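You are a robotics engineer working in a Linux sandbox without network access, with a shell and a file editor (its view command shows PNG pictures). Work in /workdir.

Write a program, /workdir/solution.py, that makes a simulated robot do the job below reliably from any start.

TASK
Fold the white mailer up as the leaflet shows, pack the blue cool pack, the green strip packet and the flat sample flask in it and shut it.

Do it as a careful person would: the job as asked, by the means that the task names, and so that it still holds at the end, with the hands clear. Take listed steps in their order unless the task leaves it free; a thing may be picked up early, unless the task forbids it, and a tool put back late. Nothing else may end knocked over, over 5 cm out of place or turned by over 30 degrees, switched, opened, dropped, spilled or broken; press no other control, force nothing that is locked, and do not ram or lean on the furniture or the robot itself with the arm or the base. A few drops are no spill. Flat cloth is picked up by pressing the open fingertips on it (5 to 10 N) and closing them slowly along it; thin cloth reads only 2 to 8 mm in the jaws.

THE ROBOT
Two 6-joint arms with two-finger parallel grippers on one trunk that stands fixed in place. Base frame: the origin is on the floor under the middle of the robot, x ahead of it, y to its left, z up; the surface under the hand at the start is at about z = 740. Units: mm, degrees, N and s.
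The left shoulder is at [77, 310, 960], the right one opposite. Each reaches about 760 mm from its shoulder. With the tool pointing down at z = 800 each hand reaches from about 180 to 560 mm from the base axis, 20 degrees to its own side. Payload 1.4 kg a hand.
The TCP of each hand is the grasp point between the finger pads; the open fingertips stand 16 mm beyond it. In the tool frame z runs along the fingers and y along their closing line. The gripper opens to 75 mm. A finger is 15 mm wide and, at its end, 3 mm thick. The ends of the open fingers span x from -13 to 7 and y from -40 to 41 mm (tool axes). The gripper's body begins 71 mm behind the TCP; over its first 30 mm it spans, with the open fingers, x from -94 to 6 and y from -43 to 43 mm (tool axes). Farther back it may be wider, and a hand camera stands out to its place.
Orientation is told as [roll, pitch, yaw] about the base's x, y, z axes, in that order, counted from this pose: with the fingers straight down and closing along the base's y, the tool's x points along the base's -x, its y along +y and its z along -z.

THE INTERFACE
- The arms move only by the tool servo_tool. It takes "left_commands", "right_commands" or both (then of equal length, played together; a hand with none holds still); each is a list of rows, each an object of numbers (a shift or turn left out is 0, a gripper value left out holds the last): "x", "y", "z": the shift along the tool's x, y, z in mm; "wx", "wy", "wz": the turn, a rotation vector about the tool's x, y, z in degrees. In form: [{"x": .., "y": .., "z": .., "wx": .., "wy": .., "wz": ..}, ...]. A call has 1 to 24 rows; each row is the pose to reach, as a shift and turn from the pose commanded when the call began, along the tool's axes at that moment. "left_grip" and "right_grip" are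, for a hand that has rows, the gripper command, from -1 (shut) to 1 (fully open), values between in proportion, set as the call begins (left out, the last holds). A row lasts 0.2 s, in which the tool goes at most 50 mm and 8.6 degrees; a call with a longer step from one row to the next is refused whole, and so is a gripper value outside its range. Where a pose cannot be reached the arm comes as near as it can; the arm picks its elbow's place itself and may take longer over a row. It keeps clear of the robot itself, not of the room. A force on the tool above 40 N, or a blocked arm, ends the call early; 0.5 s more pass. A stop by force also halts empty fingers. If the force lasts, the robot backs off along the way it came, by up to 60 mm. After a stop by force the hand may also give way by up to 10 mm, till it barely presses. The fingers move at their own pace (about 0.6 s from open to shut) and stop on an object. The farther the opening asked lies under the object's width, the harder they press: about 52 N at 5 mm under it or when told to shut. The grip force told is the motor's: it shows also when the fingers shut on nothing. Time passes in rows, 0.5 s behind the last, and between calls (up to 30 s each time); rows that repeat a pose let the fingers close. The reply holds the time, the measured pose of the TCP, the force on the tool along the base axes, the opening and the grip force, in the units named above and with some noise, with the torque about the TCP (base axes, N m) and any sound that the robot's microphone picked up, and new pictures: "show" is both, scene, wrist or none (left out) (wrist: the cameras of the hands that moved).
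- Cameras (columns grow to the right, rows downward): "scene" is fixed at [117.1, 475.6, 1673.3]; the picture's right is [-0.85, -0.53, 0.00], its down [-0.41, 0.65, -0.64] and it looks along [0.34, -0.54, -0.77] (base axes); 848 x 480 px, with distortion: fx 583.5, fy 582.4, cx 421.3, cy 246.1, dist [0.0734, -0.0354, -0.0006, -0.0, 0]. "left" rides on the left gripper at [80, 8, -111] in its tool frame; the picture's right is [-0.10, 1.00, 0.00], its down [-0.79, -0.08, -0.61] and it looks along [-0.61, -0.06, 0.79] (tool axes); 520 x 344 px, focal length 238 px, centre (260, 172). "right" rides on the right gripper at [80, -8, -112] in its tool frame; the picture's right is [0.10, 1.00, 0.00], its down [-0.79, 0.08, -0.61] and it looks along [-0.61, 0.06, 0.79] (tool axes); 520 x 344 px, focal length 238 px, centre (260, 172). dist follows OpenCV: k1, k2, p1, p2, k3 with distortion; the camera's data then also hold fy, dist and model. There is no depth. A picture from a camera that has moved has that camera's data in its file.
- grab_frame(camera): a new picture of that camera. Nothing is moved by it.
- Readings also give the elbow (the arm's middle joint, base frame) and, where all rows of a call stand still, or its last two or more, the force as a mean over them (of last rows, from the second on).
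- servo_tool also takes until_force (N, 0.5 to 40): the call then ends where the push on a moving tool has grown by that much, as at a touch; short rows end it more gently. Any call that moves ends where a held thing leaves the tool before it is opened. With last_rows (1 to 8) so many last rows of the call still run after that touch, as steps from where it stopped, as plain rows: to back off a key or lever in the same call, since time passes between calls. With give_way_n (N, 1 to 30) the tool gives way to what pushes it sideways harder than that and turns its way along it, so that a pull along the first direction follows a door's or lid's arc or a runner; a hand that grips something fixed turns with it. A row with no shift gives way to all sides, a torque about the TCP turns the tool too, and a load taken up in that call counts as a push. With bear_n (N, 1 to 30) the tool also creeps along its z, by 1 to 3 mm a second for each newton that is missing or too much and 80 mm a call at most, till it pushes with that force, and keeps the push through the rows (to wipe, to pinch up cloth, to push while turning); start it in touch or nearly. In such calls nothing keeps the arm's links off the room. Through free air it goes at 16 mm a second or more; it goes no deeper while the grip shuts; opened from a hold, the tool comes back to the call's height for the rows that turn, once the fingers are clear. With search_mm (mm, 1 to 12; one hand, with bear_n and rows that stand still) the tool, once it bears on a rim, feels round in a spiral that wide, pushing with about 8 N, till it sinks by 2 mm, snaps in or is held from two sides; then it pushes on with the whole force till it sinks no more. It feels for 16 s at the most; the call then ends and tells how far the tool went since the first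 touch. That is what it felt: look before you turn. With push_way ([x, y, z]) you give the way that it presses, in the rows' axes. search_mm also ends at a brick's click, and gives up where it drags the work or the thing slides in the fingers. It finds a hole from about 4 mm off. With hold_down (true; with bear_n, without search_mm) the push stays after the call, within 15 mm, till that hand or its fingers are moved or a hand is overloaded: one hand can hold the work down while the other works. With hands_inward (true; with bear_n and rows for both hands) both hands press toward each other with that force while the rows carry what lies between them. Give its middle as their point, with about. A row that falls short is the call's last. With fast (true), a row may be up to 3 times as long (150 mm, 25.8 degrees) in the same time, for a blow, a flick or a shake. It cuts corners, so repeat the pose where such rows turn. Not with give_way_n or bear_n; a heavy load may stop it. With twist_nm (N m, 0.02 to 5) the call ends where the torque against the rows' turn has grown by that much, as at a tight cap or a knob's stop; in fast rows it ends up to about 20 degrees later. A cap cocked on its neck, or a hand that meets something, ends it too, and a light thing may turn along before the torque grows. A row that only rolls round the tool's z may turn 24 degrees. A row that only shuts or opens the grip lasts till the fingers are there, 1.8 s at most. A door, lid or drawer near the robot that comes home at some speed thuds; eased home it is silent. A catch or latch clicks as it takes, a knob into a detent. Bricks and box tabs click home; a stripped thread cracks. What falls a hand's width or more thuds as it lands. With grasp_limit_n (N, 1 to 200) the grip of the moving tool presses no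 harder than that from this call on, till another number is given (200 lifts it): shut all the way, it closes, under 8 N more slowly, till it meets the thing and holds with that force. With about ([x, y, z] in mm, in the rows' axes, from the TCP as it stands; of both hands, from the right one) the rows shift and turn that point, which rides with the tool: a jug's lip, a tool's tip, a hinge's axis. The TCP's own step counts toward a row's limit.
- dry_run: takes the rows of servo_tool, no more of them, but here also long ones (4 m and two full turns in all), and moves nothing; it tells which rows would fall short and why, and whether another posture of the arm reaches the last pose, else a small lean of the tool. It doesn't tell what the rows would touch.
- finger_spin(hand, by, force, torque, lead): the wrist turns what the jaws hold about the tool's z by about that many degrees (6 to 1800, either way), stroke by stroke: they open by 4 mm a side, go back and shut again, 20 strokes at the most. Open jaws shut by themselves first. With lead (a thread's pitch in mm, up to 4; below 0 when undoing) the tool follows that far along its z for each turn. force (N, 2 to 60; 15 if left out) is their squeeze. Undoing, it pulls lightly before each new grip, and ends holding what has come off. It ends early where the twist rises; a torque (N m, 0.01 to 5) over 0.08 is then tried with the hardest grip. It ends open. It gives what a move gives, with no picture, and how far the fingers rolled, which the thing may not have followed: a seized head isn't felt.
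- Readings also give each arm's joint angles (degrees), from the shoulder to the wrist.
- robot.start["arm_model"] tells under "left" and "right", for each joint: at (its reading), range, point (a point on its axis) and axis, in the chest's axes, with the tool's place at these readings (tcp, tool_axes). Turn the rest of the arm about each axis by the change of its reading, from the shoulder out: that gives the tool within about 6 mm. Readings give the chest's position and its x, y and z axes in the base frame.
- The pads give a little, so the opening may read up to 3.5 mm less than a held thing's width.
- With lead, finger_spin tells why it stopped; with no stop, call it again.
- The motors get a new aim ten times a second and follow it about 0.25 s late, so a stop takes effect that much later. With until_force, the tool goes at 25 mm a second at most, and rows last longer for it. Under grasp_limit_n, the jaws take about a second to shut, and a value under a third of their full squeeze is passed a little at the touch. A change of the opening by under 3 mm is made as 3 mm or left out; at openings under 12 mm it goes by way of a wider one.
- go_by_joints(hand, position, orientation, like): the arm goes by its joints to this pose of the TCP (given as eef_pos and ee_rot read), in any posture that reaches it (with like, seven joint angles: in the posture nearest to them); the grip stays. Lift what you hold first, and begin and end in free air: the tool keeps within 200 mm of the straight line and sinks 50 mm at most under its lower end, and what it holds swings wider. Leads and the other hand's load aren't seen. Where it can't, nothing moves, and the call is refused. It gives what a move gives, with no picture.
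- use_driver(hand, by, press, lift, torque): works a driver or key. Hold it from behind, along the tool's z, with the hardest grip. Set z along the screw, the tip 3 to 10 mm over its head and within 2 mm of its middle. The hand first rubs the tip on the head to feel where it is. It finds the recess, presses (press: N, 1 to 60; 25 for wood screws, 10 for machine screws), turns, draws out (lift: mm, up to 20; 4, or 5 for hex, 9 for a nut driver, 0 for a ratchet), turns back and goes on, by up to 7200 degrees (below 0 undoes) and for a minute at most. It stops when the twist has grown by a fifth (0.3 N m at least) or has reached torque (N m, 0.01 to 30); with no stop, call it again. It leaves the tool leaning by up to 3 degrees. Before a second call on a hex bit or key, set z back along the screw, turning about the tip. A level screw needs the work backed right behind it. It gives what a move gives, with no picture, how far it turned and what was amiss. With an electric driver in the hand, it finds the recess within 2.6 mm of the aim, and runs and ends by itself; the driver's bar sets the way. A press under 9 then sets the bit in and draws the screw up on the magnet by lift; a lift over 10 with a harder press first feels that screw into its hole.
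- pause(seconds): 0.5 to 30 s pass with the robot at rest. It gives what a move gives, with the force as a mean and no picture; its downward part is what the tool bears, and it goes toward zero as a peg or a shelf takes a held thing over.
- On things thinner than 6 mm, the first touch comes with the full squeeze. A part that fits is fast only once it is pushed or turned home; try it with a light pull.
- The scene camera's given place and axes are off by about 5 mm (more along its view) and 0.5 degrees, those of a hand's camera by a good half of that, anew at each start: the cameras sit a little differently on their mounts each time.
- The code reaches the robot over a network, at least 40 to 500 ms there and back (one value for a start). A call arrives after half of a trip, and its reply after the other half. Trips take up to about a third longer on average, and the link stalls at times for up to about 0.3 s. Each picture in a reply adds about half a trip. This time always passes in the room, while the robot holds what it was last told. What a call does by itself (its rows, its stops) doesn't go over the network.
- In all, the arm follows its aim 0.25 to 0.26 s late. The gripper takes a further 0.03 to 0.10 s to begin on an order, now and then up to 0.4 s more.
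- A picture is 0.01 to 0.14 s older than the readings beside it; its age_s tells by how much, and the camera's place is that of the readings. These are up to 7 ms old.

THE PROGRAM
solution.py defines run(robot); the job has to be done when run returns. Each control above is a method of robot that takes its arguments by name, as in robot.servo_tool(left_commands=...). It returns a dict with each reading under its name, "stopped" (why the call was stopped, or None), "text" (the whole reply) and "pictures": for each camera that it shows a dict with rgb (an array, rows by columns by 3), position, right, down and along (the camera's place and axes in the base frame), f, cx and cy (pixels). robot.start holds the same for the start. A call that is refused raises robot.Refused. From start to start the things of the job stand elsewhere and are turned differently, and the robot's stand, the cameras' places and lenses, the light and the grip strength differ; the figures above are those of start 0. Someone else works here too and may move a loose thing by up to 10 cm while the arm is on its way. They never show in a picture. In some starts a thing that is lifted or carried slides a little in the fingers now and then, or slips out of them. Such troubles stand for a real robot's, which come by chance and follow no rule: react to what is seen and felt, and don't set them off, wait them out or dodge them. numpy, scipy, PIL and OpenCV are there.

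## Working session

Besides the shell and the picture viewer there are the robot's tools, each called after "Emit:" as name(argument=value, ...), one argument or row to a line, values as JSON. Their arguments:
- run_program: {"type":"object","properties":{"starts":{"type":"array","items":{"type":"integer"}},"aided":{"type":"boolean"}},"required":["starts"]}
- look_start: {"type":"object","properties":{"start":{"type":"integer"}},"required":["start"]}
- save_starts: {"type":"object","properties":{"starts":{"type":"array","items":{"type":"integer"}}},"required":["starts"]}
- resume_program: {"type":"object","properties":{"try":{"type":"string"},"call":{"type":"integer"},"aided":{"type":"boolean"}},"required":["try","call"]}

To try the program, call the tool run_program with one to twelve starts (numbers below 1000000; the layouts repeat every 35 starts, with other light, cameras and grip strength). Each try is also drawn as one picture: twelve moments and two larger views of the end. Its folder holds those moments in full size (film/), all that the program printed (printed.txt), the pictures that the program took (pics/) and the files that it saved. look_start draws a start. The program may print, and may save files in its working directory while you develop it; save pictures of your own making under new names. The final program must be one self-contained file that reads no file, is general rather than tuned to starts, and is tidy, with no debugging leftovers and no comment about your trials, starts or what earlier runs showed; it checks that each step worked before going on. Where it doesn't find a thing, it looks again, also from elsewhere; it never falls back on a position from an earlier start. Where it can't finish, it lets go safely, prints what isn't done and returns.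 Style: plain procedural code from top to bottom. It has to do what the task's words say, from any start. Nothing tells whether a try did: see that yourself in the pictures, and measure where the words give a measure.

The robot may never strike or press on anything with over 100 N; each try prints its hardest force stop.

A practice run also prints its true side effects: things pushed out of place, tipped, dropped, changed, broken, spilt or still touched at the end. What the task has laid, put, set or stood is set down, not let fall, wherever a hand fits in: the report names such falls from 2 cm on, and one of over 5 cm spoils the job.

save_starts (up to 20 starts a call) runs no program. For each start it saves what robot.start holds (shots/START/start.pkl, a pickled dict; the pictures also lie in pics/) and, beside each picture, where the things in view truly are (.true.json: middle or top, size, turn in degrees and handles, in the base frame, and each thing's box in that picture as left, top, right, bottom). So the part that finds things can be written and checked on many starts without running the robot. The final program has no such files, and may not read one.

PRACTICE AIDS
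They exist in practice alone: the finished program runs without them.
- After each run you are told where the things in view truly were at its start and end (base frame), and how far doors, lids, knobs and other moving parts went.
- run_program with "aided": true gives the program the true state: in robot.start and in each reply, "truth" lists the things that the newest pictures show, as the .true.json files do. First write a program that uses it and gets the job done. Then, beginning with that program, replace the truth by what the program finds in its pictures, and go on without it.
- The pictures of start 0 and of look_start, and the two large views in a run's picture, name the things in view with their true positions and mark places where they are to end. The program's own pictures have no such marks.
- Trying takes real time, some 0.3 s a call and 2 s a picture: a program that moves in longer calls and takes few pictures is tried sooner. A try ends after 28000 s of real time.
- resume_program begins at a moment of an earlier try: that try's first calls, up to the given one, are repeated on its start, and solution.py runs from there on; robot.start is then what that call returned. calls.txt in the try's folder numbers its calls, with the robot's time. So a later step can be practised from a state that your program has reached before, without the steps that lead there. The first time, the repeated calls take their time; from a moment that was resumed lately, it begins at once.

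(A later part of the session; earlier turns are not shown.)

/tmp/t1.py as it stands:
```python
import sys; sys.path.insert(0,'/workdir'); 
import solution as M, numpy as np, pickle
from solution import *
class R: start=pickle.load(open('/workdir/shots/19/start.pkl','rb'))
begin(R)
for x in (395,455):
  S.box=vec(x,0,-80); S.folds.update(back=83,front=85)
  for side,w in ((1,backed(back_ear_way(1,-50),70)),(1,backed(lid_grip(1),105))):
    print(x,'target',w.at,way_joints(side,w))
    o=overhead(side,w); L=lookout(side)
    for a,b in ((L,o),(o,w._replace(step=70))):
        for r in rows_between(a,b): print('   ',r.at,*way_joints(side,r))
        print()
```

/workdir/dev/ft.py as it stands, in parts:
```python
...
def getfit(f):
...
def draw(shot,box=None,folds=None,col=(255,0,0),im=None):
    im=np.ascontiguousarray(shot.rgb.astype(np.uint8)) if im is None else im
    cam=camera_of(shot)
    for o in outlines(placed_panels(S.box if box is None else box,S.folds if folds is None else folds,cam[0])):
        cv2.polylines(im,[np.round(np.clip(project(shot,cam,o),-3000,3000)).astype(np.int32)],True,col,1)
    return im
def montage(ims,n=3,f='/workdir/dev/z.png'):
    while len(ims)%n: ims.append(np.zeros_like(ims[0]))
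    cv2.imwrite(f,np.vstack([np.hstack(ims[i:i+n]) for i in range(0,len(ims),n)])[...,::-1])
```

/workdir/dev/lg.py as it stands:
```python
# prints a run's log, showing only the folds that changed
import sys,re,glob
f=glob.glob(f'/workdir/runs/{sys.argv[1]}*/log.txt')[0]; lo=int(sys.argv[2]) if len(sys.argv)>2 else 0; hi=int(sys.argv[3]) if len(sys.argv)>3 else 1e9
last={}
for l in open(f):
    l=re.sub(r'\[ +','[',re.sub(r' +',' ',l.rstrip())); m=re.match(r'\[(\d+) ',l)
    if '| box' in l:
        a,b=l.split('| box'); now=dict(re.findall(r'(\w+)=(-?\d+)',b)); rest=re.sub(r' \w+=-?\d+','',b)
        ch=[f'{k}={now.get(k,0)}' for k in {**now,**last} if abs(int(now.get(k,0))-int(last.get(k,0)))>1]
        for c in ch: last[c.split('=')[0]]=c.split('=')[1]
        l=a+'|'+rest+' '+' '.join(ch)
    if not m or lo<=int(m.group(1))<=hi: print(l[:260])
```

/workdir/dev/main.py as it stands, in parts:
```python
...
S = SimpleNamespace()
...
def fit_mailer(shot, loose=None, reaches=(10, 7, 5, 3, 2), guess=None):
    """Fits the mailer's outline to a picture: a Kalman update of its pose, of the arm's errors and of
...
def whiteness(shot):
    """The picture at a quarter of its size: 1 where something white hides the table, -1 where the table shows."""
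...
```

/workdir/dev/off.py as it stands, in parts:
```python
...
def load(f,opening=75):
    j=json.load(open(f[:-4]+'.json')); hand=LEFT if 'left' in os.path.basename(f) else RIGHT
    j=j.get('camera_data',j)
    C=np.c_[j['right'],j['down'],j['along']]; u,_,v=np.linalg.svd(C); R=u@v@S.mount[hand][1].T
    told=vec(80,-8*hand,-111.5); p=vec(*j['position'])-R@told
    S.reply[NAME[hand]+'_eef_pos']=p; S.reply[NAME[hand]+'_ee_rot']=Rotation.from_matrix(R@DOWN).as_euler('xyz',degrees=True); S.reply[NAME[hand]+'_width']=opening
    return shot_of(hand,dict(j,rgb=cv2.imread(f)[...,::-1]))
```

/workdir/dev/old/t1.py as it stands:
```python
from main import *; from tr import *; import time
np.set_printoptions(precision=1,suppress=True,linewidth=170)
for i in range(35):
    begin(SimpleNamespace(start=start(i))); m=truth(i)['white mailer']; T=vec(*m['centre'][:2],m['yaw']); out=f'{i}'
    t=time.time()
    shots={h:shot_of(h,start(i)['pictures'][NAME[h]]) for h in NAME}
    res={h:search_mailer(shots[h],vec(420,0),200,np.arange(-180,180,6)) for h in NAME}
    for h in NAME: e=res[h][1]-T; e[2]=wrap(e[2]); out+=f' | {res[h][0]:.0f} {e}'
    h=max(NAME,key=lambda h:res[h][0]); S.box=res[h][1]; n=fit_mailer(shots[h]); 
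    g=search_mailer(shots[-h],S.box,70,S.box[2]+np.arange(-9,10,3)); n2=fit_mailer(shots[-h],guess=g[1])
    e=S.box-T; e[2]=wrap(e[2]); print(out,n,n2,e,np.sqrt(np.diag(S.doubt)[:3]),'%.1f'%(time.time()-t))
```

View /workdir/dev/z.png

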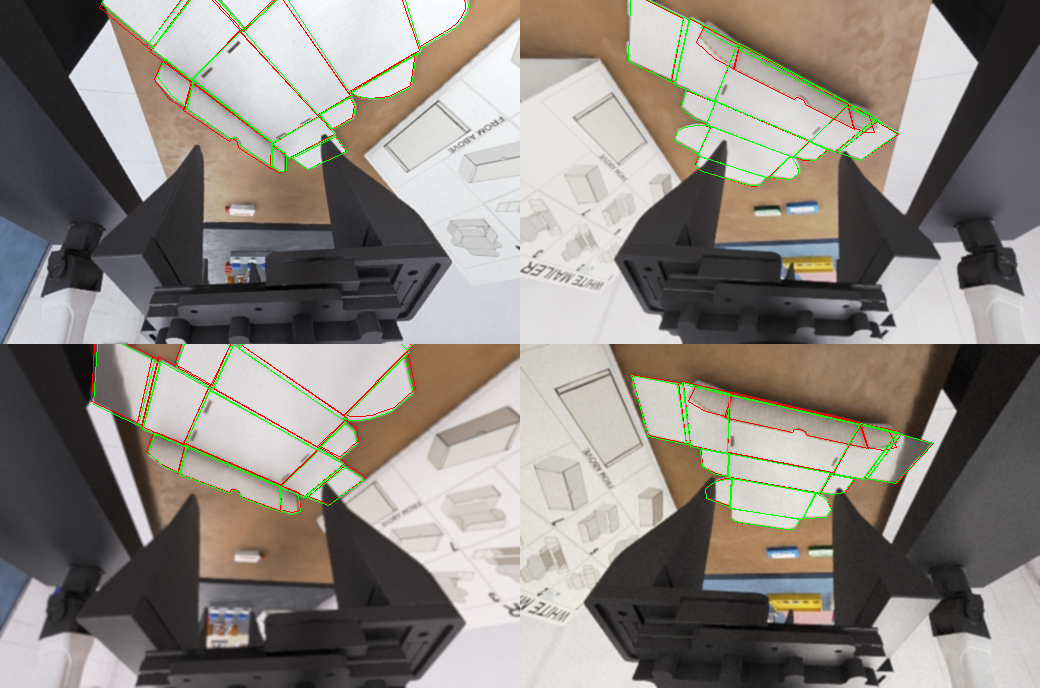

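```bash
cd /workdir/dev; grep -n "STEP 1[0-5]" ../runs/058_start42/log.txt | cut -c1-200; python lg.py 058_start42 248 277
```

```text
189:[190 369s] STEP 10 fold the right back ear ok real 938s box 407 -4 -79 F=81 B=80 Lid=4 lfe=-8 rfe=-6 rbe=101
208:[209 400s] STEP 11 fold the left front ear ok real 1035s box 405 2 -90 F=86 B=77 lfe=91 rfe=-6 rbe=101
226:[227 429s] STEP 12 fold the right front ear ok real 1141s box 401 -4 -90 F=86 B=77 lfe=91 rfe=92 rbe=101
246:[248 465s] STEP 13 fold the left back ear ok real 1261s box 399 3 -101 F=86 B=77 Lid=6 lfe=89 lbe=101 rfe=92 rbe=101
355:[356 648s] STEP 14 roll the left side wall GAVE UP real 1934s box 408 -7 -92 F=87 B=82 lfe=77 lbe=101 lO=11 lT=9 lI=92 rfe=91 rbe=100
[248 465s] STEP 13 fold the left back ear ok real 1261s box 399 3 -101 F=86 B=77 Lid=6 lfe=89 lbe=101 rfe=92 rbe=101
[249 467s] R aim[50 54 147] tip[47 49 148] f[0 1 0] w2 | 398 3 -89 tilt2 B=85 Lid=2
[250 468s] R aim[50 54 147] tip[50 48 142] f[0 0 -9] w2 | 395 3 -88 B=87
[251 470s] L aim[-141 -25 231] tip[-142 -27 232] f[0 0 0] w75 | 395 3 -88 
[252 470s] FIT L 0.90 125 dbox [-10 4 -1] err [-5 1 -1] dtcp [0 0 0] front=86/86.1 back=88/87.1 lid=1/1.7
[253 474s] L aim[-250 15 6] tip[-251 12 6] f[0 1 0] w0 R aim[54 64 183] tip[56 63 176] f[0 0 1] w2 | 402 13 -88 tilt12 B=78 Lid=0
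[254 476s] L aim[-203 15 6] tip[-205 12 3] f[0 1 0] w0 | 401 12 -88 tilt12 
[255 478s] R aim[50 49 147] tip[57 50 141] f[-1 -2 -9] w2 | 401 -1 -88 B=93 lO=8 lT=4 lI=4
[256 479s] L aim[-193 11 34] tip[-194 15 33] f[0 0 1] w0 | 401 -1 -88 lO=16 lT=10 lI=9
[257 481s] L aim[-172 6 71] tip[-175 6 69] f[2 0 0] w0 | 401 -1 -88 lO=36 lT=8 lI=7
[258 482s] L aim[-136 1 94] tip[-135 2 94] f[1 0 0] w0 | 401 -1 -88 lO=63 lT=6 lI=5
[259 484s] L aim[-97 -4 100] tip[-122 0 84] f[8 0 0] w0 | 400 -4 -88 lO=71 lT=-3 lI=-3
[260 486s] L aim[-118 -4 80] tip[-135 -9 64] f[12 1 1] w65 | 395 -17 -85 tilt2 Lid=2 lO=69 lT=0
[261 487s] L aim[-99 -4 81] tip[-125 -8 62] f[14 2 -1] w65 | 400 -26 -86 B=91 Lid=0 lI=0
[262 488s] L aim[-87 -4 72] tip[-117 -3 56] f[15 2 -4] w65 | 403 -34 -86 Lid=2 lO=66 lT=2
[263 490s] L aim[-81 -4 63] tip[-116 -1 48] f[16 2 -6] w64 | 406 -39 -85 lO=61 lT=9 lI=8
[264 491s] L aim[-80 -4 49] tip[-116 -2 35] f[14 2 -7] w64 | 411 -46 -84 Lid=4 lO=55 lT=14 lI=15 lW=-2
[265 493s] L aim[-84 -4 37] tip[-121 -15 15] f[11 2 -5] w65 | 413 -46 -85 lO=65 lT=4 lI=4
[266 494s] L aim[-84 0 34] tip[-136 -17 14] f[9 3 -7] w44 | 412 -42 -87 B=93 Lid=2 lO=58 lT=10 lI=12
[267 496s] L aim[-90 0 26] tip[-152 -19 18] f[10 5 -13] w32 | 413 -39 -88 lO=50 lT=15 lI=25
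[268 497s] L aim[-94 0 18] tip[-168 -18 24] f[13 7 -16] w26 | 413 -39 -88 lO=44 lT=17 lI=33
[269 499s] L aim[-96 0 17] tip[-168 -18 25] f[12 7 -15] w13 | 413 -39 -88 
[270 501s] L aim[-96 0 17] tip[-156 -25 3] f[9 4 -10] w0 | 412 -38 -88 lO=32 lT=20 lI=62
[271 503s] L aim[-98 0 7] tip[-156 -26 1] f[9 6 -21] w0 | 412 -38 -88 lI=64
[272 504s] L aim[-96 0 16] tip[-168 -24 9] f[13 7 -12] w29 | 410 -29 -90 lO=35 lT=16 lI=59
[273 506s] L aim[-96 -65 105] tip[-102 -64 104] f[1 0 0] w30 | 395 -19 -90 B=87 Lid=6 lT=7 lI=33 lW=0
[274 510s] L aim[-94 -8 66] tip[-118 -49 21] f[1 2 -6] w30 | 395 -19 -90 lO=21
[275 512s] L aim[-130 -50 130] tip[-131 -50 127] f[0 0 1] w30 | 395 -19 -90 lO=26
[276 514s] L aim[-137 -26 231] tip[-139 -26 231] f[0 0 0] w30 | 395 -19 -90 
[276 514s] FAILED <run_path>.Failed: the side wall's tabs did not click home box 395 -19 -90 F=86 B=87 Lid=5 lfe=89 lbe=101 lO=26 lT=7 lI=32 rfe=91 rbe=101
```

```bash
cd /workdir/dev; grep -n "STEP 1[3-5]" ../runs/058_start54/log.txt | cut -c1-200; python lg.py 058_start54 242 271
```

```text
240:[242 357s] STEP 13 fold the left back ear ok real 1050s box 426 -10 -103 F=85 B=82 Lid=2 lfe=91 lbe=99 rfe=90 rbe=99
308:[310 446s] STEP 14 roll the left side wall ok real 1415s box 408 -14 -91 tilt1 F=88 B=87 Lid=7 lfe=90 lbe=90 lO=90 lT=85 lI=94 lW=2 rfe=89 rbe=99
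343:[345 494s] STEP 15 roll the right side wall ok real 1597s box 417 -15 -90 F=89 B=89 Lid=4 lfe=90 lbe=90 lO=90 lT=85 lI=94 lW=2 rfe=90 rbe=90 rO=90 rT=85 rI=94
[242 357s] STEP 13 fold the left back ear ok real 1050s box 426 -10 -103 F=85 B=82 Lid=2 lfe=91 lbe=99 rfe=90 rbe=99
[243 358s] R aim[50 54 147] tip[51 54 149] f[0 0 0] w2 | 415 -14 -91 B=86
[244 359s] R aim[50 54 147] tip[52 53 146] f[0 0 -10] w2 | 414 -14 -91 
[245 360s] L aim[-137 -24 230] tip[-137 -26 228] f[0 0 1] w75 | 414 -14 -91 
[246 360s] FIT L 0.92 98 dbox [-4 0 -1] err [2 14 2] dtcp [0 0 0] front=82/85.2 back=88/86.8 lid=2/2.5
[247 363s] L aim[-250 15 6] tip[-251 14 7] f[0 0 0] w0 R aim[50 58 183] tip[52 58 178] f[0 0 1] w2 | 416 -2 -90 tilt12 B=78 Lid=0
[248 365s] L aim[-203 15 6] tip[-205 13 3] f[0 0 0] w0 | 417 -5 -91 tilt12 
[249 366s] R aim[50 49 147] tip[51 47 146] f[0 -1 -10] w2 | 414 -14 -90 B=92 lO=9 lT=5 lI=5
[250 368s] L aim[-193 11 34] tip[-194 13 33] f[0 0 1] w0 | 414 -14 -90 lO=18 lT=9 lI=8
[251 369s] L aim[-172 6 71] tip[-172 5 70] f[1 0 1] w0 | 414 -14 -90 lO=40 lT=7 lI=6
[252 370s] L aim[-136 1 94] tip[-139 2 93] f[2 0 1] w0 | 414 -14 -90 lO=65 lT=4 lI=3
[253 371s] L aim[-97 -4 100] tip[-123 2 85] f[9 1 0] w0 | 414 -20 -89 lO=71 lT=-2 lI=-3
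[254 372s] L aim[-118 -4 80] tip[-137 -6 63] f[12 1 2] w65 | 411 -32 -88 tilt1 lO=69 lT=0 lI=0
[255 374s] L aim[-99 -4 81] tip[-126 -5 63] f[14 1 -1] w64 | 413 -42 -88 B=90 Lid=2 lW=3
[256 375s] L aim[-87 -4 72] tip[-121 1 58] f[16 2 -5] w64 | 415 -47 -88 lO=67 lT=2
[257 375s] L aim[-81 -4 63] tip[-117 8 59] f[17 3 -8] w64 | 417 -56 -89 B=84 Lid=10 lO=61 lT=10 lI=7 lW=9
[258 376s] L aim[-80 -4 49] tip[-89 0 46] f[5 0 -5] w65 | 416 -53 -92 B=76 Lid=19 lfe=112 lO=92 lT=6 lW=2 lI=0
[259 377s] L aim[-84 -4 37] tip[-96 -13 23] f[4 0 -4] w66 | 415 -49 -93 lfe=101
[260 379s] L aim[-84 0 34] tip[-106 -19 16] f[2 2 -3] w44 | 413 -42 -93 B=78 Lid=16 lfe=96 lT=8
[261 380s] L aim[-90 0 26] tip[-113 -15 12] f[2 2 -3] w32 | 413 -42 -93 
[262 381s] L aim[-94 0 18] tip[-116 -11 16] f[3 3 -3] w26 | 413 -42 -93 lfe=118 lT=10 lI=3
[263 382s] L aim[-96 0 17] tip[-110 -6 17] f[2 2 -3] w13 | 413 -42 -93 tilt1 lfe=112 lT=14 lI=5
[264 384s] L aim[-96 0 17] tip[-116 -14 5] f[2 1 -4] w0 | 414 -42 -93 lfe=119 lbe=101 lT=12 lI=3
[265 386s] L aim[-98 0 7] tip[-117 -16 0] f[2 3 -14] w0 | 413 -42 -93 
[266 387s] L aim[-96 0 16] tip[-119 -12 6] f[3 1 -1] w30 | 413 -37 -93 lfe=101 lbe=99 lT=6 lI=0
[267 388s] L aim[-96 -65 105] tip[-95 -66 105] f[0 0 0] w30 | 412 -37 -93 lfe=91 lO=51
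[268 392s] L aim[-94 -8 66] tip[-116 -46 20] f[1 2 -7] w30 | 412 -36 -93 lO=20
[269 394s] L aim[-130 -50 130] tip[-130 -50 129] f[0 0 0] w30 | 412 -35 -93 Lid=14 lO=35
[270 395s] L aim[-136 -25 230] tip[-137 -26 232] f[0 0 -1] w30 | 412 -35 -93 F=84
[270 395s] FAILED <run_path>.Failed: the side wall's tabs did not click home box 412 -35 -93 F=84 B=79 Lid=14 lfe=91 lbe=99 lO=35 lT=6 lW=2 rfe=90 rbe=99
```

```bash
cd /workdir/dev; python lg.py 058_start35 383 427 | cut -c1-200
```

```text
[383 574s] L aim[-111 52 125] tip[-114 50 124] f[1 -1 2] w60 | 388 6 -89 Tk=-4 lW=56
[384 575s] L aim[-89 49 125] tip[-88 43 127] f[2 0 1] w60 | 388 6 -89 lW=96
[385 576s] L aim[-71 52 125] tip[-71 52 130] f[2 1 0] w60 | 388 6 -89 lW=127
[386 579s] L aim[-56 54 128] tip[-65 51 128] f[2 1 -1] w5 | 388 6 -89 tilt1 lW=172 Lid=0 Tk=0
[387 580s] L aim[-56 54 128] tip[-58 51 129] f[1 1 -1] w60 | 388 6 -89 tilt1 lW=137
[388 582s] L aim[-136 -28 229] tip[-134 -30 226] f[0 0 1] w60 | 389 6 -89 tilt1 lW=96
[389 582s] STEP 21 fold the left wing ok real 1740s box 389 6 -89 tilt1 F=89 B=90 lfe=90 lbe=90 lO=90 lT=85 lI=94 lW=96 rfe=90 rbe=90 rO=90 rT=85 rI=94 rW=95
[390 584s] R aim[45 54 197] tip[43 55 196] f[1 0 1] w2 | 431 3 -119 pack@[439 1 751 61 0] packet@[438 5 768 -119 0] flask@[431 -10 787 -119 0] Lid=2
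[391 586s] R aim[45 46 190] tip[42 35 186] f[0 2 -6] w2 | 451 -3 -117 pack@[453 -2 751 63 0] packet@[452 2 768 -117 0] flask@[447 -14 787 -117 0] F=90 Lid=17 Tk=21
[392 587s] R aim[45 45 179] tip[41 34 162] f[1 2 -4] w2 | 489 -18 -116 pack@[484 -12 751 63 0] packet@[483 -9 768 -117 0] flask@[478 -25 787 -117 0] B=91 Lid=36 Tk=25
[393 588s] R aim[45 48 169] tip[46 42 145] f[0 1 -2] w2 | 528 -48 -116 tilt8 pack@[521 -41 761 63 8] packet@[519 -36 778 -117 8] flask@[512 -51 797 -117 8] Lid=50
[395 594s] R aim[45 32 187] tip[47 30 177] f[1 0 0] w2 | 494 -33 -119 tilt7 pack@[487 -26 758 60 7] packet@[485 -21 774 -120 7] flask@[477 -36 793 -120 7] Lid=32 Tk=9
[396 595s] R aim[45 32 187] tip[48 31 177] f[0 0 0] w2 | 494 -33 -120 tilt7 
[397 597s] R aim[45 33 188] tip[46 32 184] f[0 0 1] w2 | 480 7 -89 tilt8 pack@[471 9 758 90 8] packet@[466 12 774 -90 8] flask@[467 -5 793 -90 8] Lid=27
[398 598s] R aim[45 33 188] tip[45 31 184] f[0 0 1] w55 | 480 6 -90 pack@[472 9 751 90 0] packet@[470 12 768 -90 0] flask@[472 -5 787 -90 0] 
[399 600s] R aim[142 -27 233] tip[143 -29 232] f[0 0 0] w55 | 480 6 -90 
[400 600s] STEP 22 crease the flap ok real 1801s box 480 6 -90 F=90 B=91 Lid=27 Tk=10 lfe=90 lbe=90 lO=90 lT=85 lI=94 lW=95 rfe=90 rbe=90 rO=90 rT=85 rI=94 rW=95
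[402 600s] MATCH 61 [477.9 1.8 -89.7 79.3 92. ] 0.83
[402 600s] FIT L 0.83 136 dbox [72 2 0] err [-8 -4 0] dtcp [0 0 0] lid=86/26.9 flap=92/10.5
[402 600s] FIT R 0.83 136 dbox [0 -1 0] err [-7 -4 0] dtcp [0 0 0] lid=86/26.9 flap=92/10.5
[403 622s] L aim[-90 -38 72] tip[-97 -41 59] f[1 0 -12] w0 R aim[10 -47 47] tip[9 -23 83] f[-4 2 -8] w50 | 488 28 -89 pack@[480 29 751 91 0] packet@[478 31 768 -89 0] flask@[481 14 787 -89 0] Lid=64 T
[404 624s] R aim[10 -30 43] tip[7 -9 79] f[-4 4 -14] w50 | 497 35 -84 pack@[490 35 751 96 0] packet@[487 37 768 -84 0] flask@[491 21 787 -85 0] Lid=66 Tk=16 lI=84
[405 624s] R aim[10 -21 44] tip[5 0 80] f[-3 5 -13] w50 | 502 39 -82 pack@[495 39 751 98 0] packet@[493 41 768 -82 0] flask@[498 25 787 -82 0] B=89
[406 626s] R aim[10 -14 46] tip[5 3 79] f[-3 5 -13] w50 | 505 40 -81 
[407 627s] R aim[10 -24 70] tip[6 -1 78] f[3 -1 -10] w52 | 505 40 -81 Lid=69 Tk=0
[408 628s] R aim[10 -24 70] tip[3 -4 81] f[2 -4 -8] w51 | 505 40 -81 Tk=-14
[409 629s] R aim[10 -26 72] tip[3 -6 84] f[1 -6 -9] w51 | 505 40 -81 Tk=-28
[410 630s] R aim[10 -26 75] tip[3 -6 88] f[1 -6 -10] w51 | 505 40 -81 Tk=-39
[411 631s] R aim[10 -38 74] tip[2 -16 84] f[1 -7 -10] w75 | 505 40 -81 Tk=-18
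[412 632s] R aim[10 -39 70] tip[1 -15 86] f[0 -7 -12] w75 | 505 40 -81 Tk=-24
[413 633s] R aim[10 -40 66] tip[2 -17 84] f[0 -8 -15] w75 | 505 40 -81 Lid=74 Tk=-35
[414 634s] R aim[10 -40 66] tip[2 -17 83] f[0 -9 -17] w75 | 505 40 -81 
[415 637s] R aim[144 -49 233] tip[144 -50 231] f[0 0 0] w75 | 503 39 -81 B=87 Lid=72 Tk=-16
[416 639s] L aim[-135 -54 229] tip[-133 -57 228] f[0 0 0] w0 | 499 39 -79 pack@[493 39 752 101 0] packet@[490 41 768 -79 0] flask@[496 25 787 -79 0] Lid=41
[417 641s] L aim[-135 -54 229] tip[-133 -57 229] f[0 0 0] w75 R aim[144 -49 233] tip[144 -50 231] f[0 0 0] w75 | 499 39 -79 
[419 641s] MATCH 61 [494.6 34.1 -79.2 86.7 91.6] 0.85
[419 641s] FIT L 0.85 99 dbox [21 32 11] err [-6 -5 0] dtcp [0 0 0] lid=86/41.3 flap=94/-16.0
[419 641s] FIT R 0.85 164 dbox [-1 -1 0] err [-7 -5 0] dtcp [0 0 0] lid=87/41.3 flap=94/-16.0
[420 641s] STEP 23 tuck the flap in ok real 1940s box 499 39 -79 F=89 B=87 Lid=41 Tk=-16 lfe=90 lbe=90 lO=90 lT=95 lI=84 lW=95 rfe=90 rbe=90 rO=90 rT=85 rI=94 rW=94
[421 658s] L aim[-319 -146 190] tip[-317 -147 190] f[0 0 0] w75 | 499 39 -79 B=89
[422 661s] R aim[5 -38 66] tip[15 -68 20] f[0 2 -2] w0 | 571 51 -86 pack@[553 51 751 94 0] packet@[553 53 768 -86 0] flask@[559 37 787 -85 0] Lid=80 Tk=-10
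[423 664s] R aim[160 -100 233] tip[162 -100 230] f[0 0 1] w0 | 572 51 -86 B=91 Lid=46
[424 666s] L aim[-115 -53 229] tip[-116 -56 227] f[0 0 0] w75 R aim[160 -100 233] tip[162 -100 231] f[0 0 0] w75 | 572 51 -86 
[426 666s] MATCH 61 [563.5 45. -87.5 85.5 91.2] 0.85
[426 666s] FIT R 0.85 170 dbox [73 13 -8] err [-7 -5 -1] dtcp [0 0 0] lid=86/46.0 flap=92/-11.4
[426 666s] FIT L 0.85 182 dbox [-1 0 0] err [-7 -5 -1] dtcp [0 0 0] lid=86/46.0 flap=92/-11.4
[427 666s] STEP 24 press the lid shut ok real 1997s box 572 51 -86 F=90 B=91 Lid=46 Tk=-11 lfe=90 lbe=90 lO=90 lT=95 lI=85 lW=95 rfe=90 rbe=90 rO=90 rT=85 rI=94 rW=94
```

```bash
cd /workdir/dev; python lg.py 058_start54 426 475 | cut -c1-200
```

```text
[426 619s] R aim[45 46 190] tip[43 41 193] f[-1 2 -7] w2 | 439 -19 -121 tilt6 pack@[446 -21 757 -121 6] packet@[449 -22 773 -121 6] flask@[448 -15 792 59 6] Lid=17 Tk=28
[427 620s] R aim[45 45 179] tip[43 42 181] f[0 1 -6] w2 | 440 -19 -120 tilt9 pack@[446 -21 759 -121 9] packet@[450 -22 775 -121 9] flask@[450 -16 794 60 9] Lid=14 Tk=61
[428 622s] R aim[45 48 169] tip[44 44 168] f[0 1 -6] w2 | 440 -20 -120 tilt9 Lid=12 Tk=84
[430 628s] R aim[45 32 187] tip[42 33 190] f[1 -1 -2] w2 | 441 -18 -121 pack@[447 -19 752 -121 0] packet@[448 -19 769 -121 0] flask@[446 -11 787 59 0] Lid=7 Tk=44
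[431 629s] R aim[45 32 187] tip[42 34 190] f[1 -1 -2] w2 | 441 -18 -121 
[432 630s] R aim[45 33 188] tip[47 36 192] f[0 0 0] w2 | 434 -14 -93 pack@[438 -12 751 -93 0] packet@[440 -12 768 -93 0] flask@[434 -6 787 87 0] Lid=5
[433 632s] R aim[45 33 188] tip[47 35 189] f[0 0 0] w55 | 434 -14 -93 
[434 634s] R aim[139 -27 234] tip[142 -27 233] f[0 0 0] w55 | 434 -14 -93 
[435 634s] STEP 22 crease the flap ok real 1992s box 434 -14 -93 F=89 B=90 Lid=6 Tk=43 lfe=90 lbe=90 lO=90 lT=85 lI=94 lW=95 rfe=90 rbe=90 rO=90 rT=85 rI=94 rW=96
[437 634s] MATCH 61 [438.5 -1.6 -90.3 7.9 41.3] 0.83
[437 634s] FIT L 0.83 170 dbox [19 1 0] err [4 15 3] dtcp [0 0 0] lid=6/5.5 flap=44/43.3
[437 634s] FIT R 0.83 155 dbox [-1 -1 0] err [3 13 3] dtcp [0 0 0] lid=6/5.5 flap=44/43.3
[438 651s] L aim[-90 -38 72] tip[-95 -40 67] f[1 0 -14] w0 R aim[10 46 211] tip[10 43 206] f[0 0 1] w50 | 434 -14 -93 
[439 652s] R aim[10 29 197] tip[9 32 196] f[0 -1 1] w50 | 434 -14 -93 Lid=10 Tk=49
[440 652s] R aim[10 18 184] tip[9 22 189] f[0 0 -1] w50 | 434 -14 -93 Lid=13 Tk=56
[441 653s] R aim[10 9 167] tip[8 10 172] f[0 0 -1] w50 | 434 -14 -93 Lid=18 Tk=74
[442 654s] R aim[10 7 154] tip[8 6 157] f[0 0 -2] w50 | 434 -14 -93 Lid=22 Tk=89
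[443 655s] R aim[10 10 145] tip[9 7 149] f[0 1 -4] w50 | 434 -14 -93 Lid=24 Tk=101
[444 656s] R aim[10 14 138] tip[10 8 131] f[0 1 -3] w50 | 434 -14 -93 Lid=17 Tk=120
[445 658s] R aim[10 1 123] tip[9 8 123] f[1 -1 -1] w50 | 434 -14 -93 Tk=122
[446 658s] R aim[10 -6 116] tip[9 1 117] f[1 -2 -2] w50 | 434 -14 -93 Lid=24
[447 659s] R aim[10 -11 108] tip[9 -5 111] f[0 -3 -3] w51 | 434 -14 -93 Lid=30
[448 660s] R aim[10 -15 99] tip[9 -9 104] f[0 -3 -4] w51 | 434 -14 -93 Lid=36
[449 661s] R aim[10 -17 92] tip[8 -12 99] f[0 -2 -6] w51 | 434 -14 -93 Lid=39
[450 662s] R aim[10 -19 84] tip[8 -14 91] f[0 -2 -7] w51 | 434 -14 -93 Lid=45
[451 663s] R aim[10 -21 78] tip[9 -16 85] f[-1 -1 -9] w52 | 434 -14 -93 Lid=49
[452 664s] R aim[10 -24 72] tip[9 -16 81] f[-1 -1 -10] w52 | 434 -14 -93 Lid=52 Tk=124
[453 666s] R aim[10 -24 70] tip[7 -16 71] f[1 -4 -8] w50 | 439 -14 -92 pack@[443 -13 751 -93 0] packet@[444 -12 768 -93 0] flask@[438 -6 787 87 0] STOP stopped in row 1 (right hand): the held thing le
[454 667s] L aim[-90 -38 72] tip[-94 -41 66] f[1 0 -13] w0 R aim[10 -24 70] tip[9 -24 66] f[1 -2 -9] w50 | 439 -14 -93 F=85 Lid=76 Tk=111
[455 668s] R aim[10 -24 70] tip[8 -27 62] f[2 -4 -6] w50 | 438 -15 -93 Lid=85 Tk=104
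[456 669s] R aim[10 -26 72] tip[9 -29 60] f[2 -5 -3] w50 | 436 -15 -94 Lid=91 Tk=93
[457 670s] R aim[10 -26 75] tip[10 -31 63] f[1 -4 -4] w50 | 435 -16 -94 pack@[440 -14 751 -95 0] packet@[441 -13 768 -94 0] flask@[435 -7 787 86 0] Tk=88
[458 671s] R aim[10 -38 74] tip[13 -43 66] f[1 -4 -6] w75 | 415 -22 -104 pack@[423 -20 751 -103 0] packet@[425 -19 768 -103 0] flask@[420 -12 787 77 0] 
[459 672s] R aim[10 -39 70] tip[13 -43 67] f[0 -4 -9] w75 | 415 -22 -104 F=89
[460 672s] R aim[10 -40 66] tip[13 -43 71] f[-1 -3 -11] w75 | 415 -22 -104 
[461 673s] R aim[10 -40 66] tip[13 -42 70] f[-1 -2 -12] w75 | 415 -22 -104 
[462 676s] R aim[139 -27 234] tip[140 -27 227] f[0 0 2] w75 | 415 -22 -104 
[463 678s] L aim[-136 -29 230] tip[-136 -29 223] f[0 0 2] w0 | 415 -22 -103 
[464 680s] L aim[-136 -29 230] tip[-135 -29 224] f[0 0 2] w75 R aim[139 -27 234] tip[141 -27 228] f[0 0 2] w75 | 415 -22 -103 
[466 680s] FIT L 0.89 141 dbox [-20 -8 -11] err [2 13 2] dtcp [0 0 0] lid=83/91.3 flap=100/88.3
[466 680s] FIT R 0.89 175 dbox [0 -1 0] err [2 12 2] dtcp [0 0 0] lid=86/91.3 flap=100/88.3
[467 680s] STEP 23 tuck the flap in ok real 2137s box 415 -22 -103 F=89 B=91 Lid=91 Tk=88 lfe=90 lbe=90 lO=90 lT=85 lI=94 lW=95 rfe=90 rbe=90 rO=90 rT=85 rI=94 rW=95
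[468 684s] L aim[-300 -187 190] tip[-298 -189 191] f[0 0 -1] w75 | 415 -22 -103 
[469 687s] R aim[5 -38 66] tip[12 -48 62] f[-1 1 -10] w0 | 415 -22 -103 
[470 690s] R aim[132 -2 234] tip[136 -3 226] f[0 0 2] w0 | 415 -22 -103 
[471 692s] L aim[-138 -56 230] tip[-136 -55 224] f[0 -1 2] w75 R aim[132 -2 234] tip[137 -3 228] f[-1 0 2] w75 | 415 -22 -103 
[473 692s] FIT R 0.90 168 dbox [-1 0 0] err [0 12 2] dtcp [0 0 0] lid=85/91.4 flap=92/88.2
[473 692s] FIT L 0.90 125 dbox [0 0 0] err [1 12 2] dtcp [0 0 0] lid=84/91.4 flap=90/88.2
[474 692s] STEP 24 press the lid shut ok real 2158s box 415 -22 -103 F=89 B=91 Lid=91 Tk=88 lfe=90 lbe=90 lO=90 lT=85 lI=94 lW=95 rfe=90 rbe=90 rO=90 rT=85 rI=94 rW=95
```

```bash
cd /workdir/dev; cat > t3.py <<'E'
from ft import *
ims=[]
for pat in sys.argv[1:]:
    st=sorted(glob.glob(f'/workdir/runs/{pat.split("/")[0]}/st/*.pkl'))[0]
    S.room=pickle.load(open(st,'rb'))[0]['room']
    for f in sorted(glob.glob(f'/workdir/runs/{pat}*.pkl')):
        d,shot=getfit(f)
        S.folds=dict(S.folds); tf=d['tfolds']
        if 'lid' in tf: S.folds.update(lid=tf['lid'],flap=tf['flap'])
        n=fit_mailer(shot,{},**d['kw'])
        w=cv2.resize(whiteness(shot),None,fx=4,fy=4,interpolation=cv2.INTER_NEAREST)
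        im=shot.rgb*.6+np.dstack([w.clip(-1,0)*-60,w.clip(0,1)*90,w*0])
        ims.append(draw(shot,col=(0,0,255),im=np.ascontiguousarray(im.clip(0,255).astype(np.uint8))))
montage(ims,3)
E
python t3.py 058_start35/fits/402 058_start35/fits/419 058_start54/fits/437 058_start54/fits/473 058_start54/fits/351
```

```text
(no output)
```

View /workdir/dev/z.png

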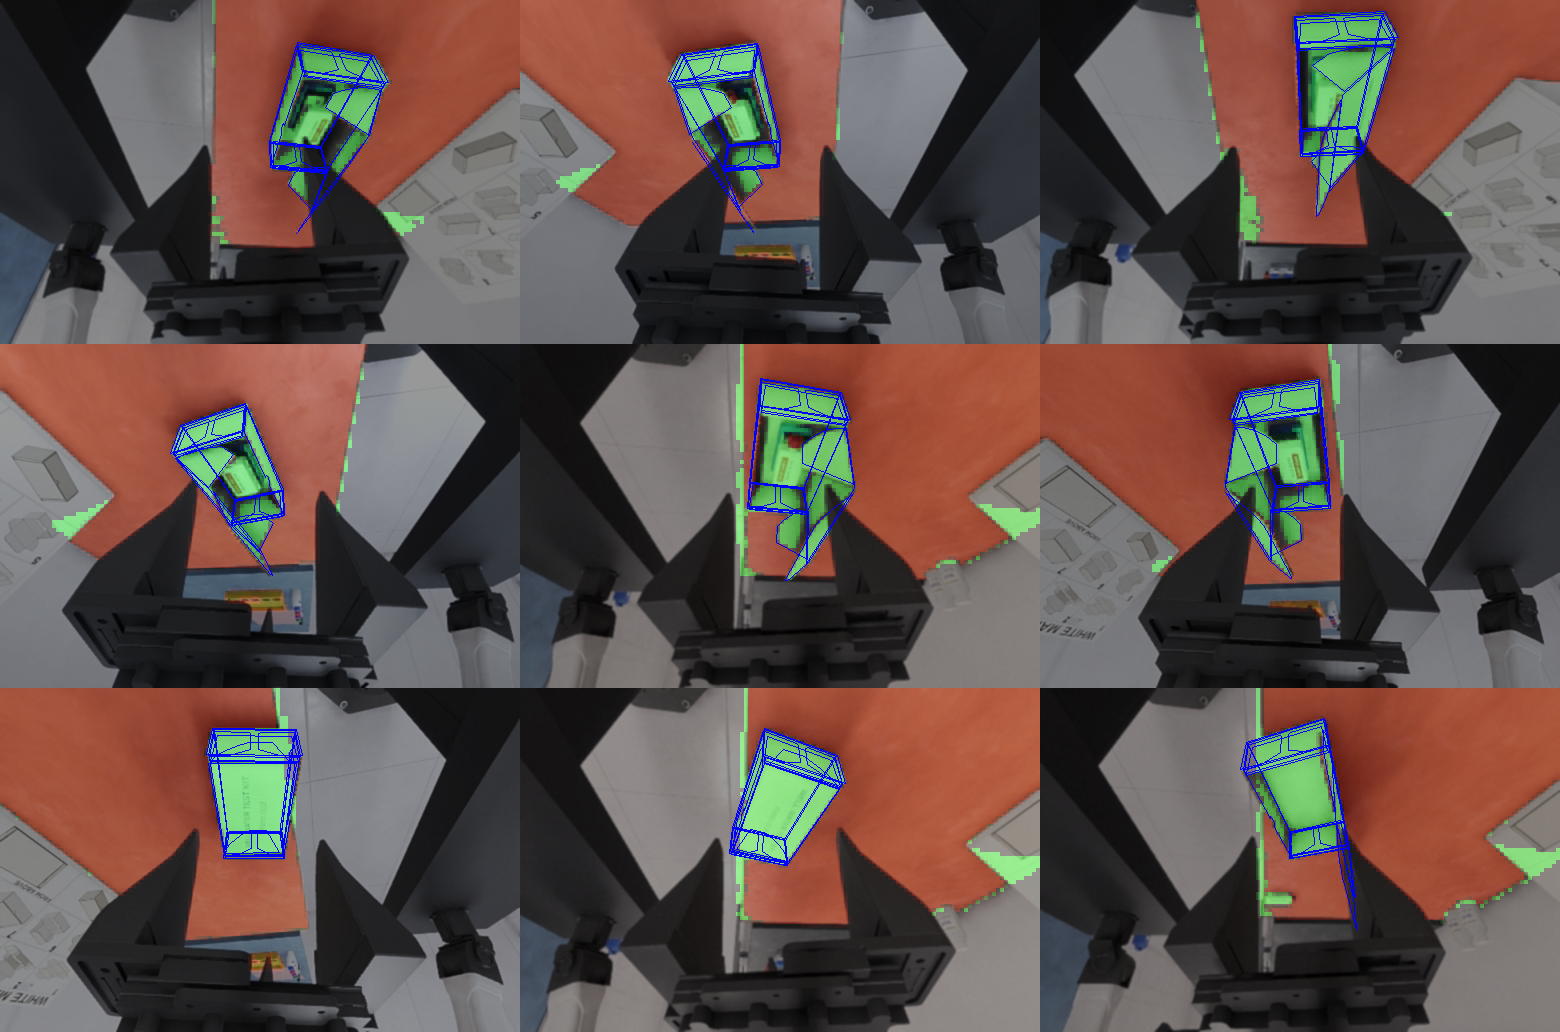

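```bash
cd /workdir/dev; cat t1.py; cat ed.py; cat > t4.py <<'E'
from ft import *
ims=[]
for pat in sys.argv[1:]:
    f=sorted(glob.glob(f'/workdir/runs/{pat}*.pkl'))[0]
    d,shot=getfit(f)
    b=shot.rgb[...,2]
    im=np.zeros(shot.rgb.shape,np.uint8)
    im[b>45]=(0,0,255); im[b>60]=(0,255,255); im[b>75]=(255,255,0); im[b>95]=(255,255,255); im[shot.table]=(120,60,0)
    ims.append(im)
montage(ims,3)
E
python t4.py 058_start35/fits/402 058_start54/fits/437 058_start54/fits/351 058_start42/fits/324 058_start38/fits/129 058_start62/fits/150_029
```

```text
from ft import *
import time
rng=np.random.default_rng(0)
sh,sy=float(sys.argv[1]),float(sys.argv[2])
for run in ('054_start0','054_start27','054_start19','054_start7'):
    st=pickle.load(open(sorted(glob.glob(f'/workdir/runs/{run}/st/*.pkl'),key=lambda f:int(f.split('/')[-1][:-4]))[0],'rb'))[0]
    S.room=st['room']
    fs=sorted(glob.glob(f'/workdir/runs/{run}/fits/*'))[13:]
    if run=='054_start7': fs=sorted(glob.glob(f'/workdir/runs/{run}/fits/*'))[12:]
    gauge=None; out=[]
    for f in fs:
        d,shot=getfit(f)
        if gauge is None: gauge=d['box']-d['tbox']
        true=d['tbox']+gauge; tf=d['tfolds']
        loose={k:(2 if k=='lid' and tf['flap']<55 else v) for k,v in (d['loose'] or {}).items()}
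        if tf.get('flap',0)>55: continue
        if 'lid' in loose: S.folds['lid']=3
        a=rng.uniform(0,360); start=vec(*(true+(sh*cos(a),sh*sin(a),sy*rng.choice([-1,1]))),*[S.folds[k] for k in loose])
        t=time.time(); best,ratio=match_mailer([shot],loose,[start]); t=time.time()-t
        e0=best[:3]-true
        S.box=best[:3]; S.folds.update(zip(loose,best[3:])); doubt_mailer(8,3); n=fit_mailer(shot,loose)
        e=S.box-true; out.append((np.linalg.norm(e0[:2]),np.linalg.norm(e[:2]),abs(e[2]),ratio,n,t))
        if np.linalg.norm(e[:2])>6 or abs(e[2])>2.5 or ratio<.7 or n<60: print(f[-25:],'LR'[shot.hand>0],e0,e,f'{ratio:.2f}',n,*[f'{k}={S.folds[k]:.0f}/{tf[k]:.0f}' for k in loose])
    print(run,len(out),np.median(out,0).round(2).tolist(),np.max(out,0).round(1).tolist())
def edit(*pairs, f='/workdir/dev/main.py'):
    s=open(f).read()
    for a,b in zip(pairs[::2],pairs[1::2]):
        assert s.count(a)==1,(s.count(a),a)
        s=s.replace(a,b)
    open(f,'w').write(s)
def func(name,text,f='/workdir/dev/main.py'):
    """replaces a top-level function"""
    import re
    s=open(f).read(); i=s.index('\ndef '+name+'(')+1; m=re.search(r'\n\n\n',s[i:]); j=i+m.start() if m else len(s)
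    open(f,'w').write(s[:i]+text.strip('\n')+s[j:])
```

View /workdir/dev/z.png

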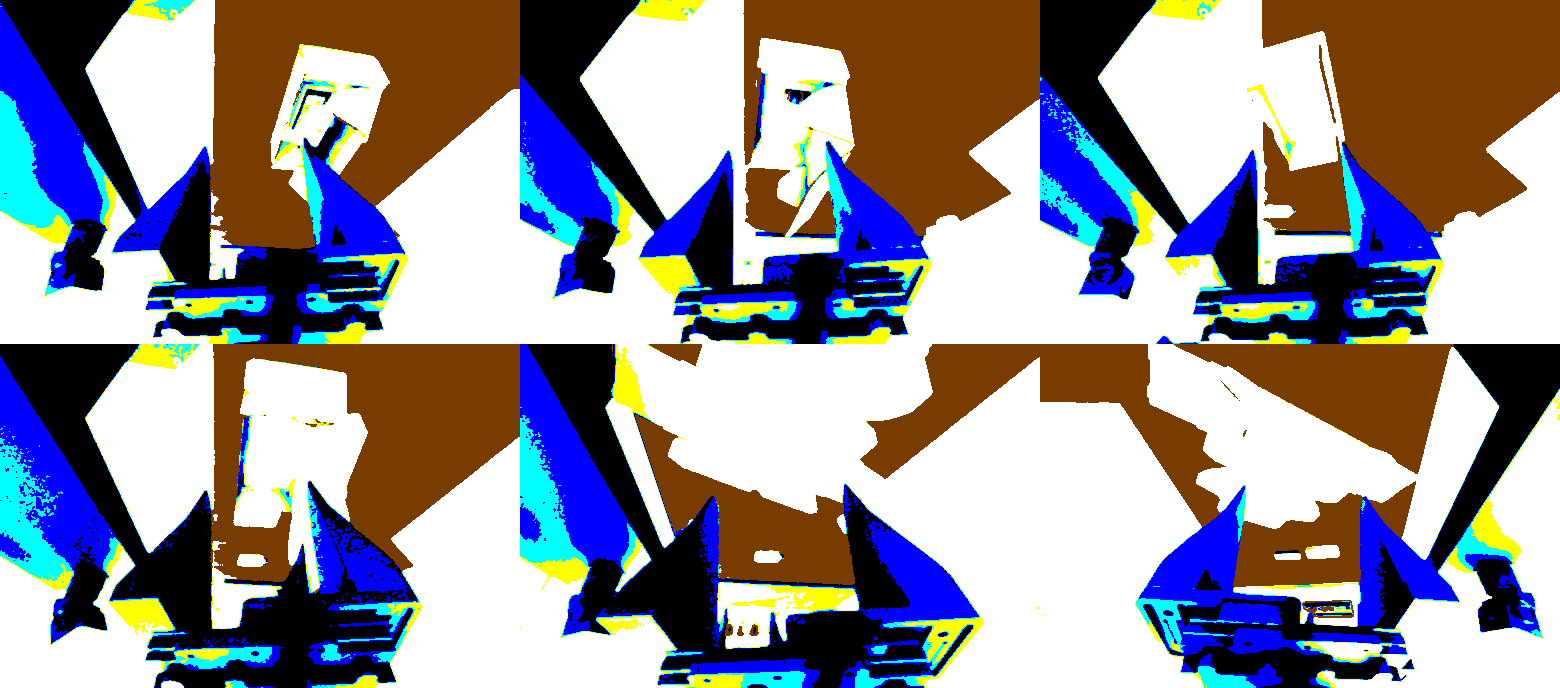

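```bash
cd /workdir/dev; python lg.py 058_start54 312 345 | cut -c1-190
```

```text
[312 450s] R aim[137 -32 234] tip[137 -33 232] f[0 0 1] w54 | 408 -14 -90 
[313 452s] L aim[-138 -23 230] tip[-138 -22 229] f[0 0 0] w75 | 408 -14 -90 
[314 452s] FIT L 0.91 93 dbox [-9 0 0] err [-6 13 2] dtcp [0 0 0] lid=8/6.2
[315 454s] L aim[-50 58 147] tip[-49 57 148] f[0 0 0] w60 | 408 -14 -90 
[316 456s] L aim[-50 58 147] tip[-49 57 146] f[0 0 0] w2 | 399 -14 -90 tilt2 Lid=4
[317 456s] L aim[-50 54 147] tip[-47 52 146] f[-1 0 0] w2 | 415 -15 -91 tilt1 
[318 457s] L aim[-50 54 147] tip[-49 55 143] f[-1 -1 -9] w2 | 416 -15 -91 tilt3 Lid=6
[319 457s] FIT R 0.92 113 dbox [2 -4 -1] err [5 11 2] dtcp [0 0 0] lid=1/6.2
[320 460s] L aim[-55 51 183] tip[-57 52 178] f[0 0 1] w2 R aim[250 15 6] tip[255 11 6] f[-2 1 -1] w0 | 417 -23 -90 tilt5 Lid=4
[321 462s] R aim[203 15 6] tip[206 8 3] f[-1 1 0] w0 | 417 -23 -90 tilt5 
[322 464s] L aim[-50 49 147] tip[-57 47 142] f[1 -1 -10] w2 | 417 -11 -90 rO=8 rT=5 rI=4
[323 465s] R aim[193 11 34] tip[197 12 31] f[-2 1 0] w0 | 417 -11 -90 rO=17 rT=9 rI=8
[324 466s] R aim[172 6 71] tip[173 8 68] f[-2 1 0] w0 | 417 -11 -90 rO=38
[325 467s] R aim[136 1 94] tip[138 0 92] f[-2 1 0] w0 | 417 -11 -90 rO=62 rT=7 rI=6
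[326 468s] R aim[97 -4 100] tip[98 -6 97] f[-2 1 -1] w0 | 416 -11 -90 rO=87
[327 470s] R aim[118 -4 80] tip[119 -4 80] f[-2 1 -1] w66 | 416 -11 -90 rO=90 rT=5 rI=4
[328 470s] R aim[99 -4 81] tip[105 -6 74] f[-3 1 -1] w66 | 416 -11 -90 rT=16 rI=12
[329 471s] R aim[87 -4 72] tip[93 -6 67] f[-4 2 -1] w66 | 416 -11 -90 rT=37
[330 472s] R aim[81 -4 63] tip[84 -6 59] f[-3 1 -2] w66 | 416 -11 -90 rT=61
[331 473s] R aim[80 -4 49] tip[80 -6 49] f[-2 2 -3] w66 | 416 -11 -90 rT=82
[332 474s] R aim[84 -4 37] tip[83 -5 37] f[-1 2 -4] w66 | 416 -11 -90 rT=94 rI=19
[333 476s] R aim[84 0 34] tip[86 -5 30] f[1 1 -3] w46 | 416 -12 -90 rbe=94 rT=99 rI=45
[334 477s] R aim[90 0 26] tip[90 -7 20] f[1 0 -2] w32 | 415 -15 -91 rbe=92 rI=61
[335 478s] R aim[94 0 18] tip[87 -6 20] f[1 2 -2] w27 | 415 -15 -91 rbe=90 rT=93 rI=69
[336 480s] R aim[96 0 17] tip[95 -3 21] f[0 2 -3] w12 | 416 -15 -90 STOP stopped in row 4 (right hand): the held thing left the tool; the commanded pose rT=69 rI=110
[337 481s] L aim[-50 49 147] tip[-54 45 142] f[0 -1 -10] w2 R aim[96 0 17] tip[95 -3 21] f[0 2 -2] w12 | 417 -15 -90 
[338 482s] R aim[96 0 17] tip[95 -3 20] f[0 2 -7] w13 | 417 -15 -90 
[339 485s] R aim[98 0 7] tip[96 -4 4] f[0 0 -12] w10 | 417 -15 -90 heard: click, click rT=80 rI=100
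[340 486s] R aim[96 0 16] tip[101 -5 10] f[0 0 1] w30 | 417 -15 -90 tilt1 F=89
[341 487s] R aim[96 -65 105] tip[96 -65 105] f[0 0 0] w30 | 417 -15 -90 tilt1 
[342 491s] R aim[94 -8 66] tip[97 -12 65] f[0 1 -18] w30 | 417 -15 -90 rT=85 rI=95
[343 493s] R aim[130 -50 130] tip[131 -49 128] f[0 0 1] w30 | 417 -15 -90 
[344 494s] R aim[135 -29 234] tip[135 -30 234] f[0 0 0] w30 | 417 -15 -90 
[345 494s] STEP 15 roll the right side wall ok real 1597s box 417 -15 -90 F=89 B=89 Lid=4 lfe=90 lbe=90 lO=90 lT=85 lI=94 lW=2 rfe=90 rbe=90 rO=90 rT=85 rI=94
```

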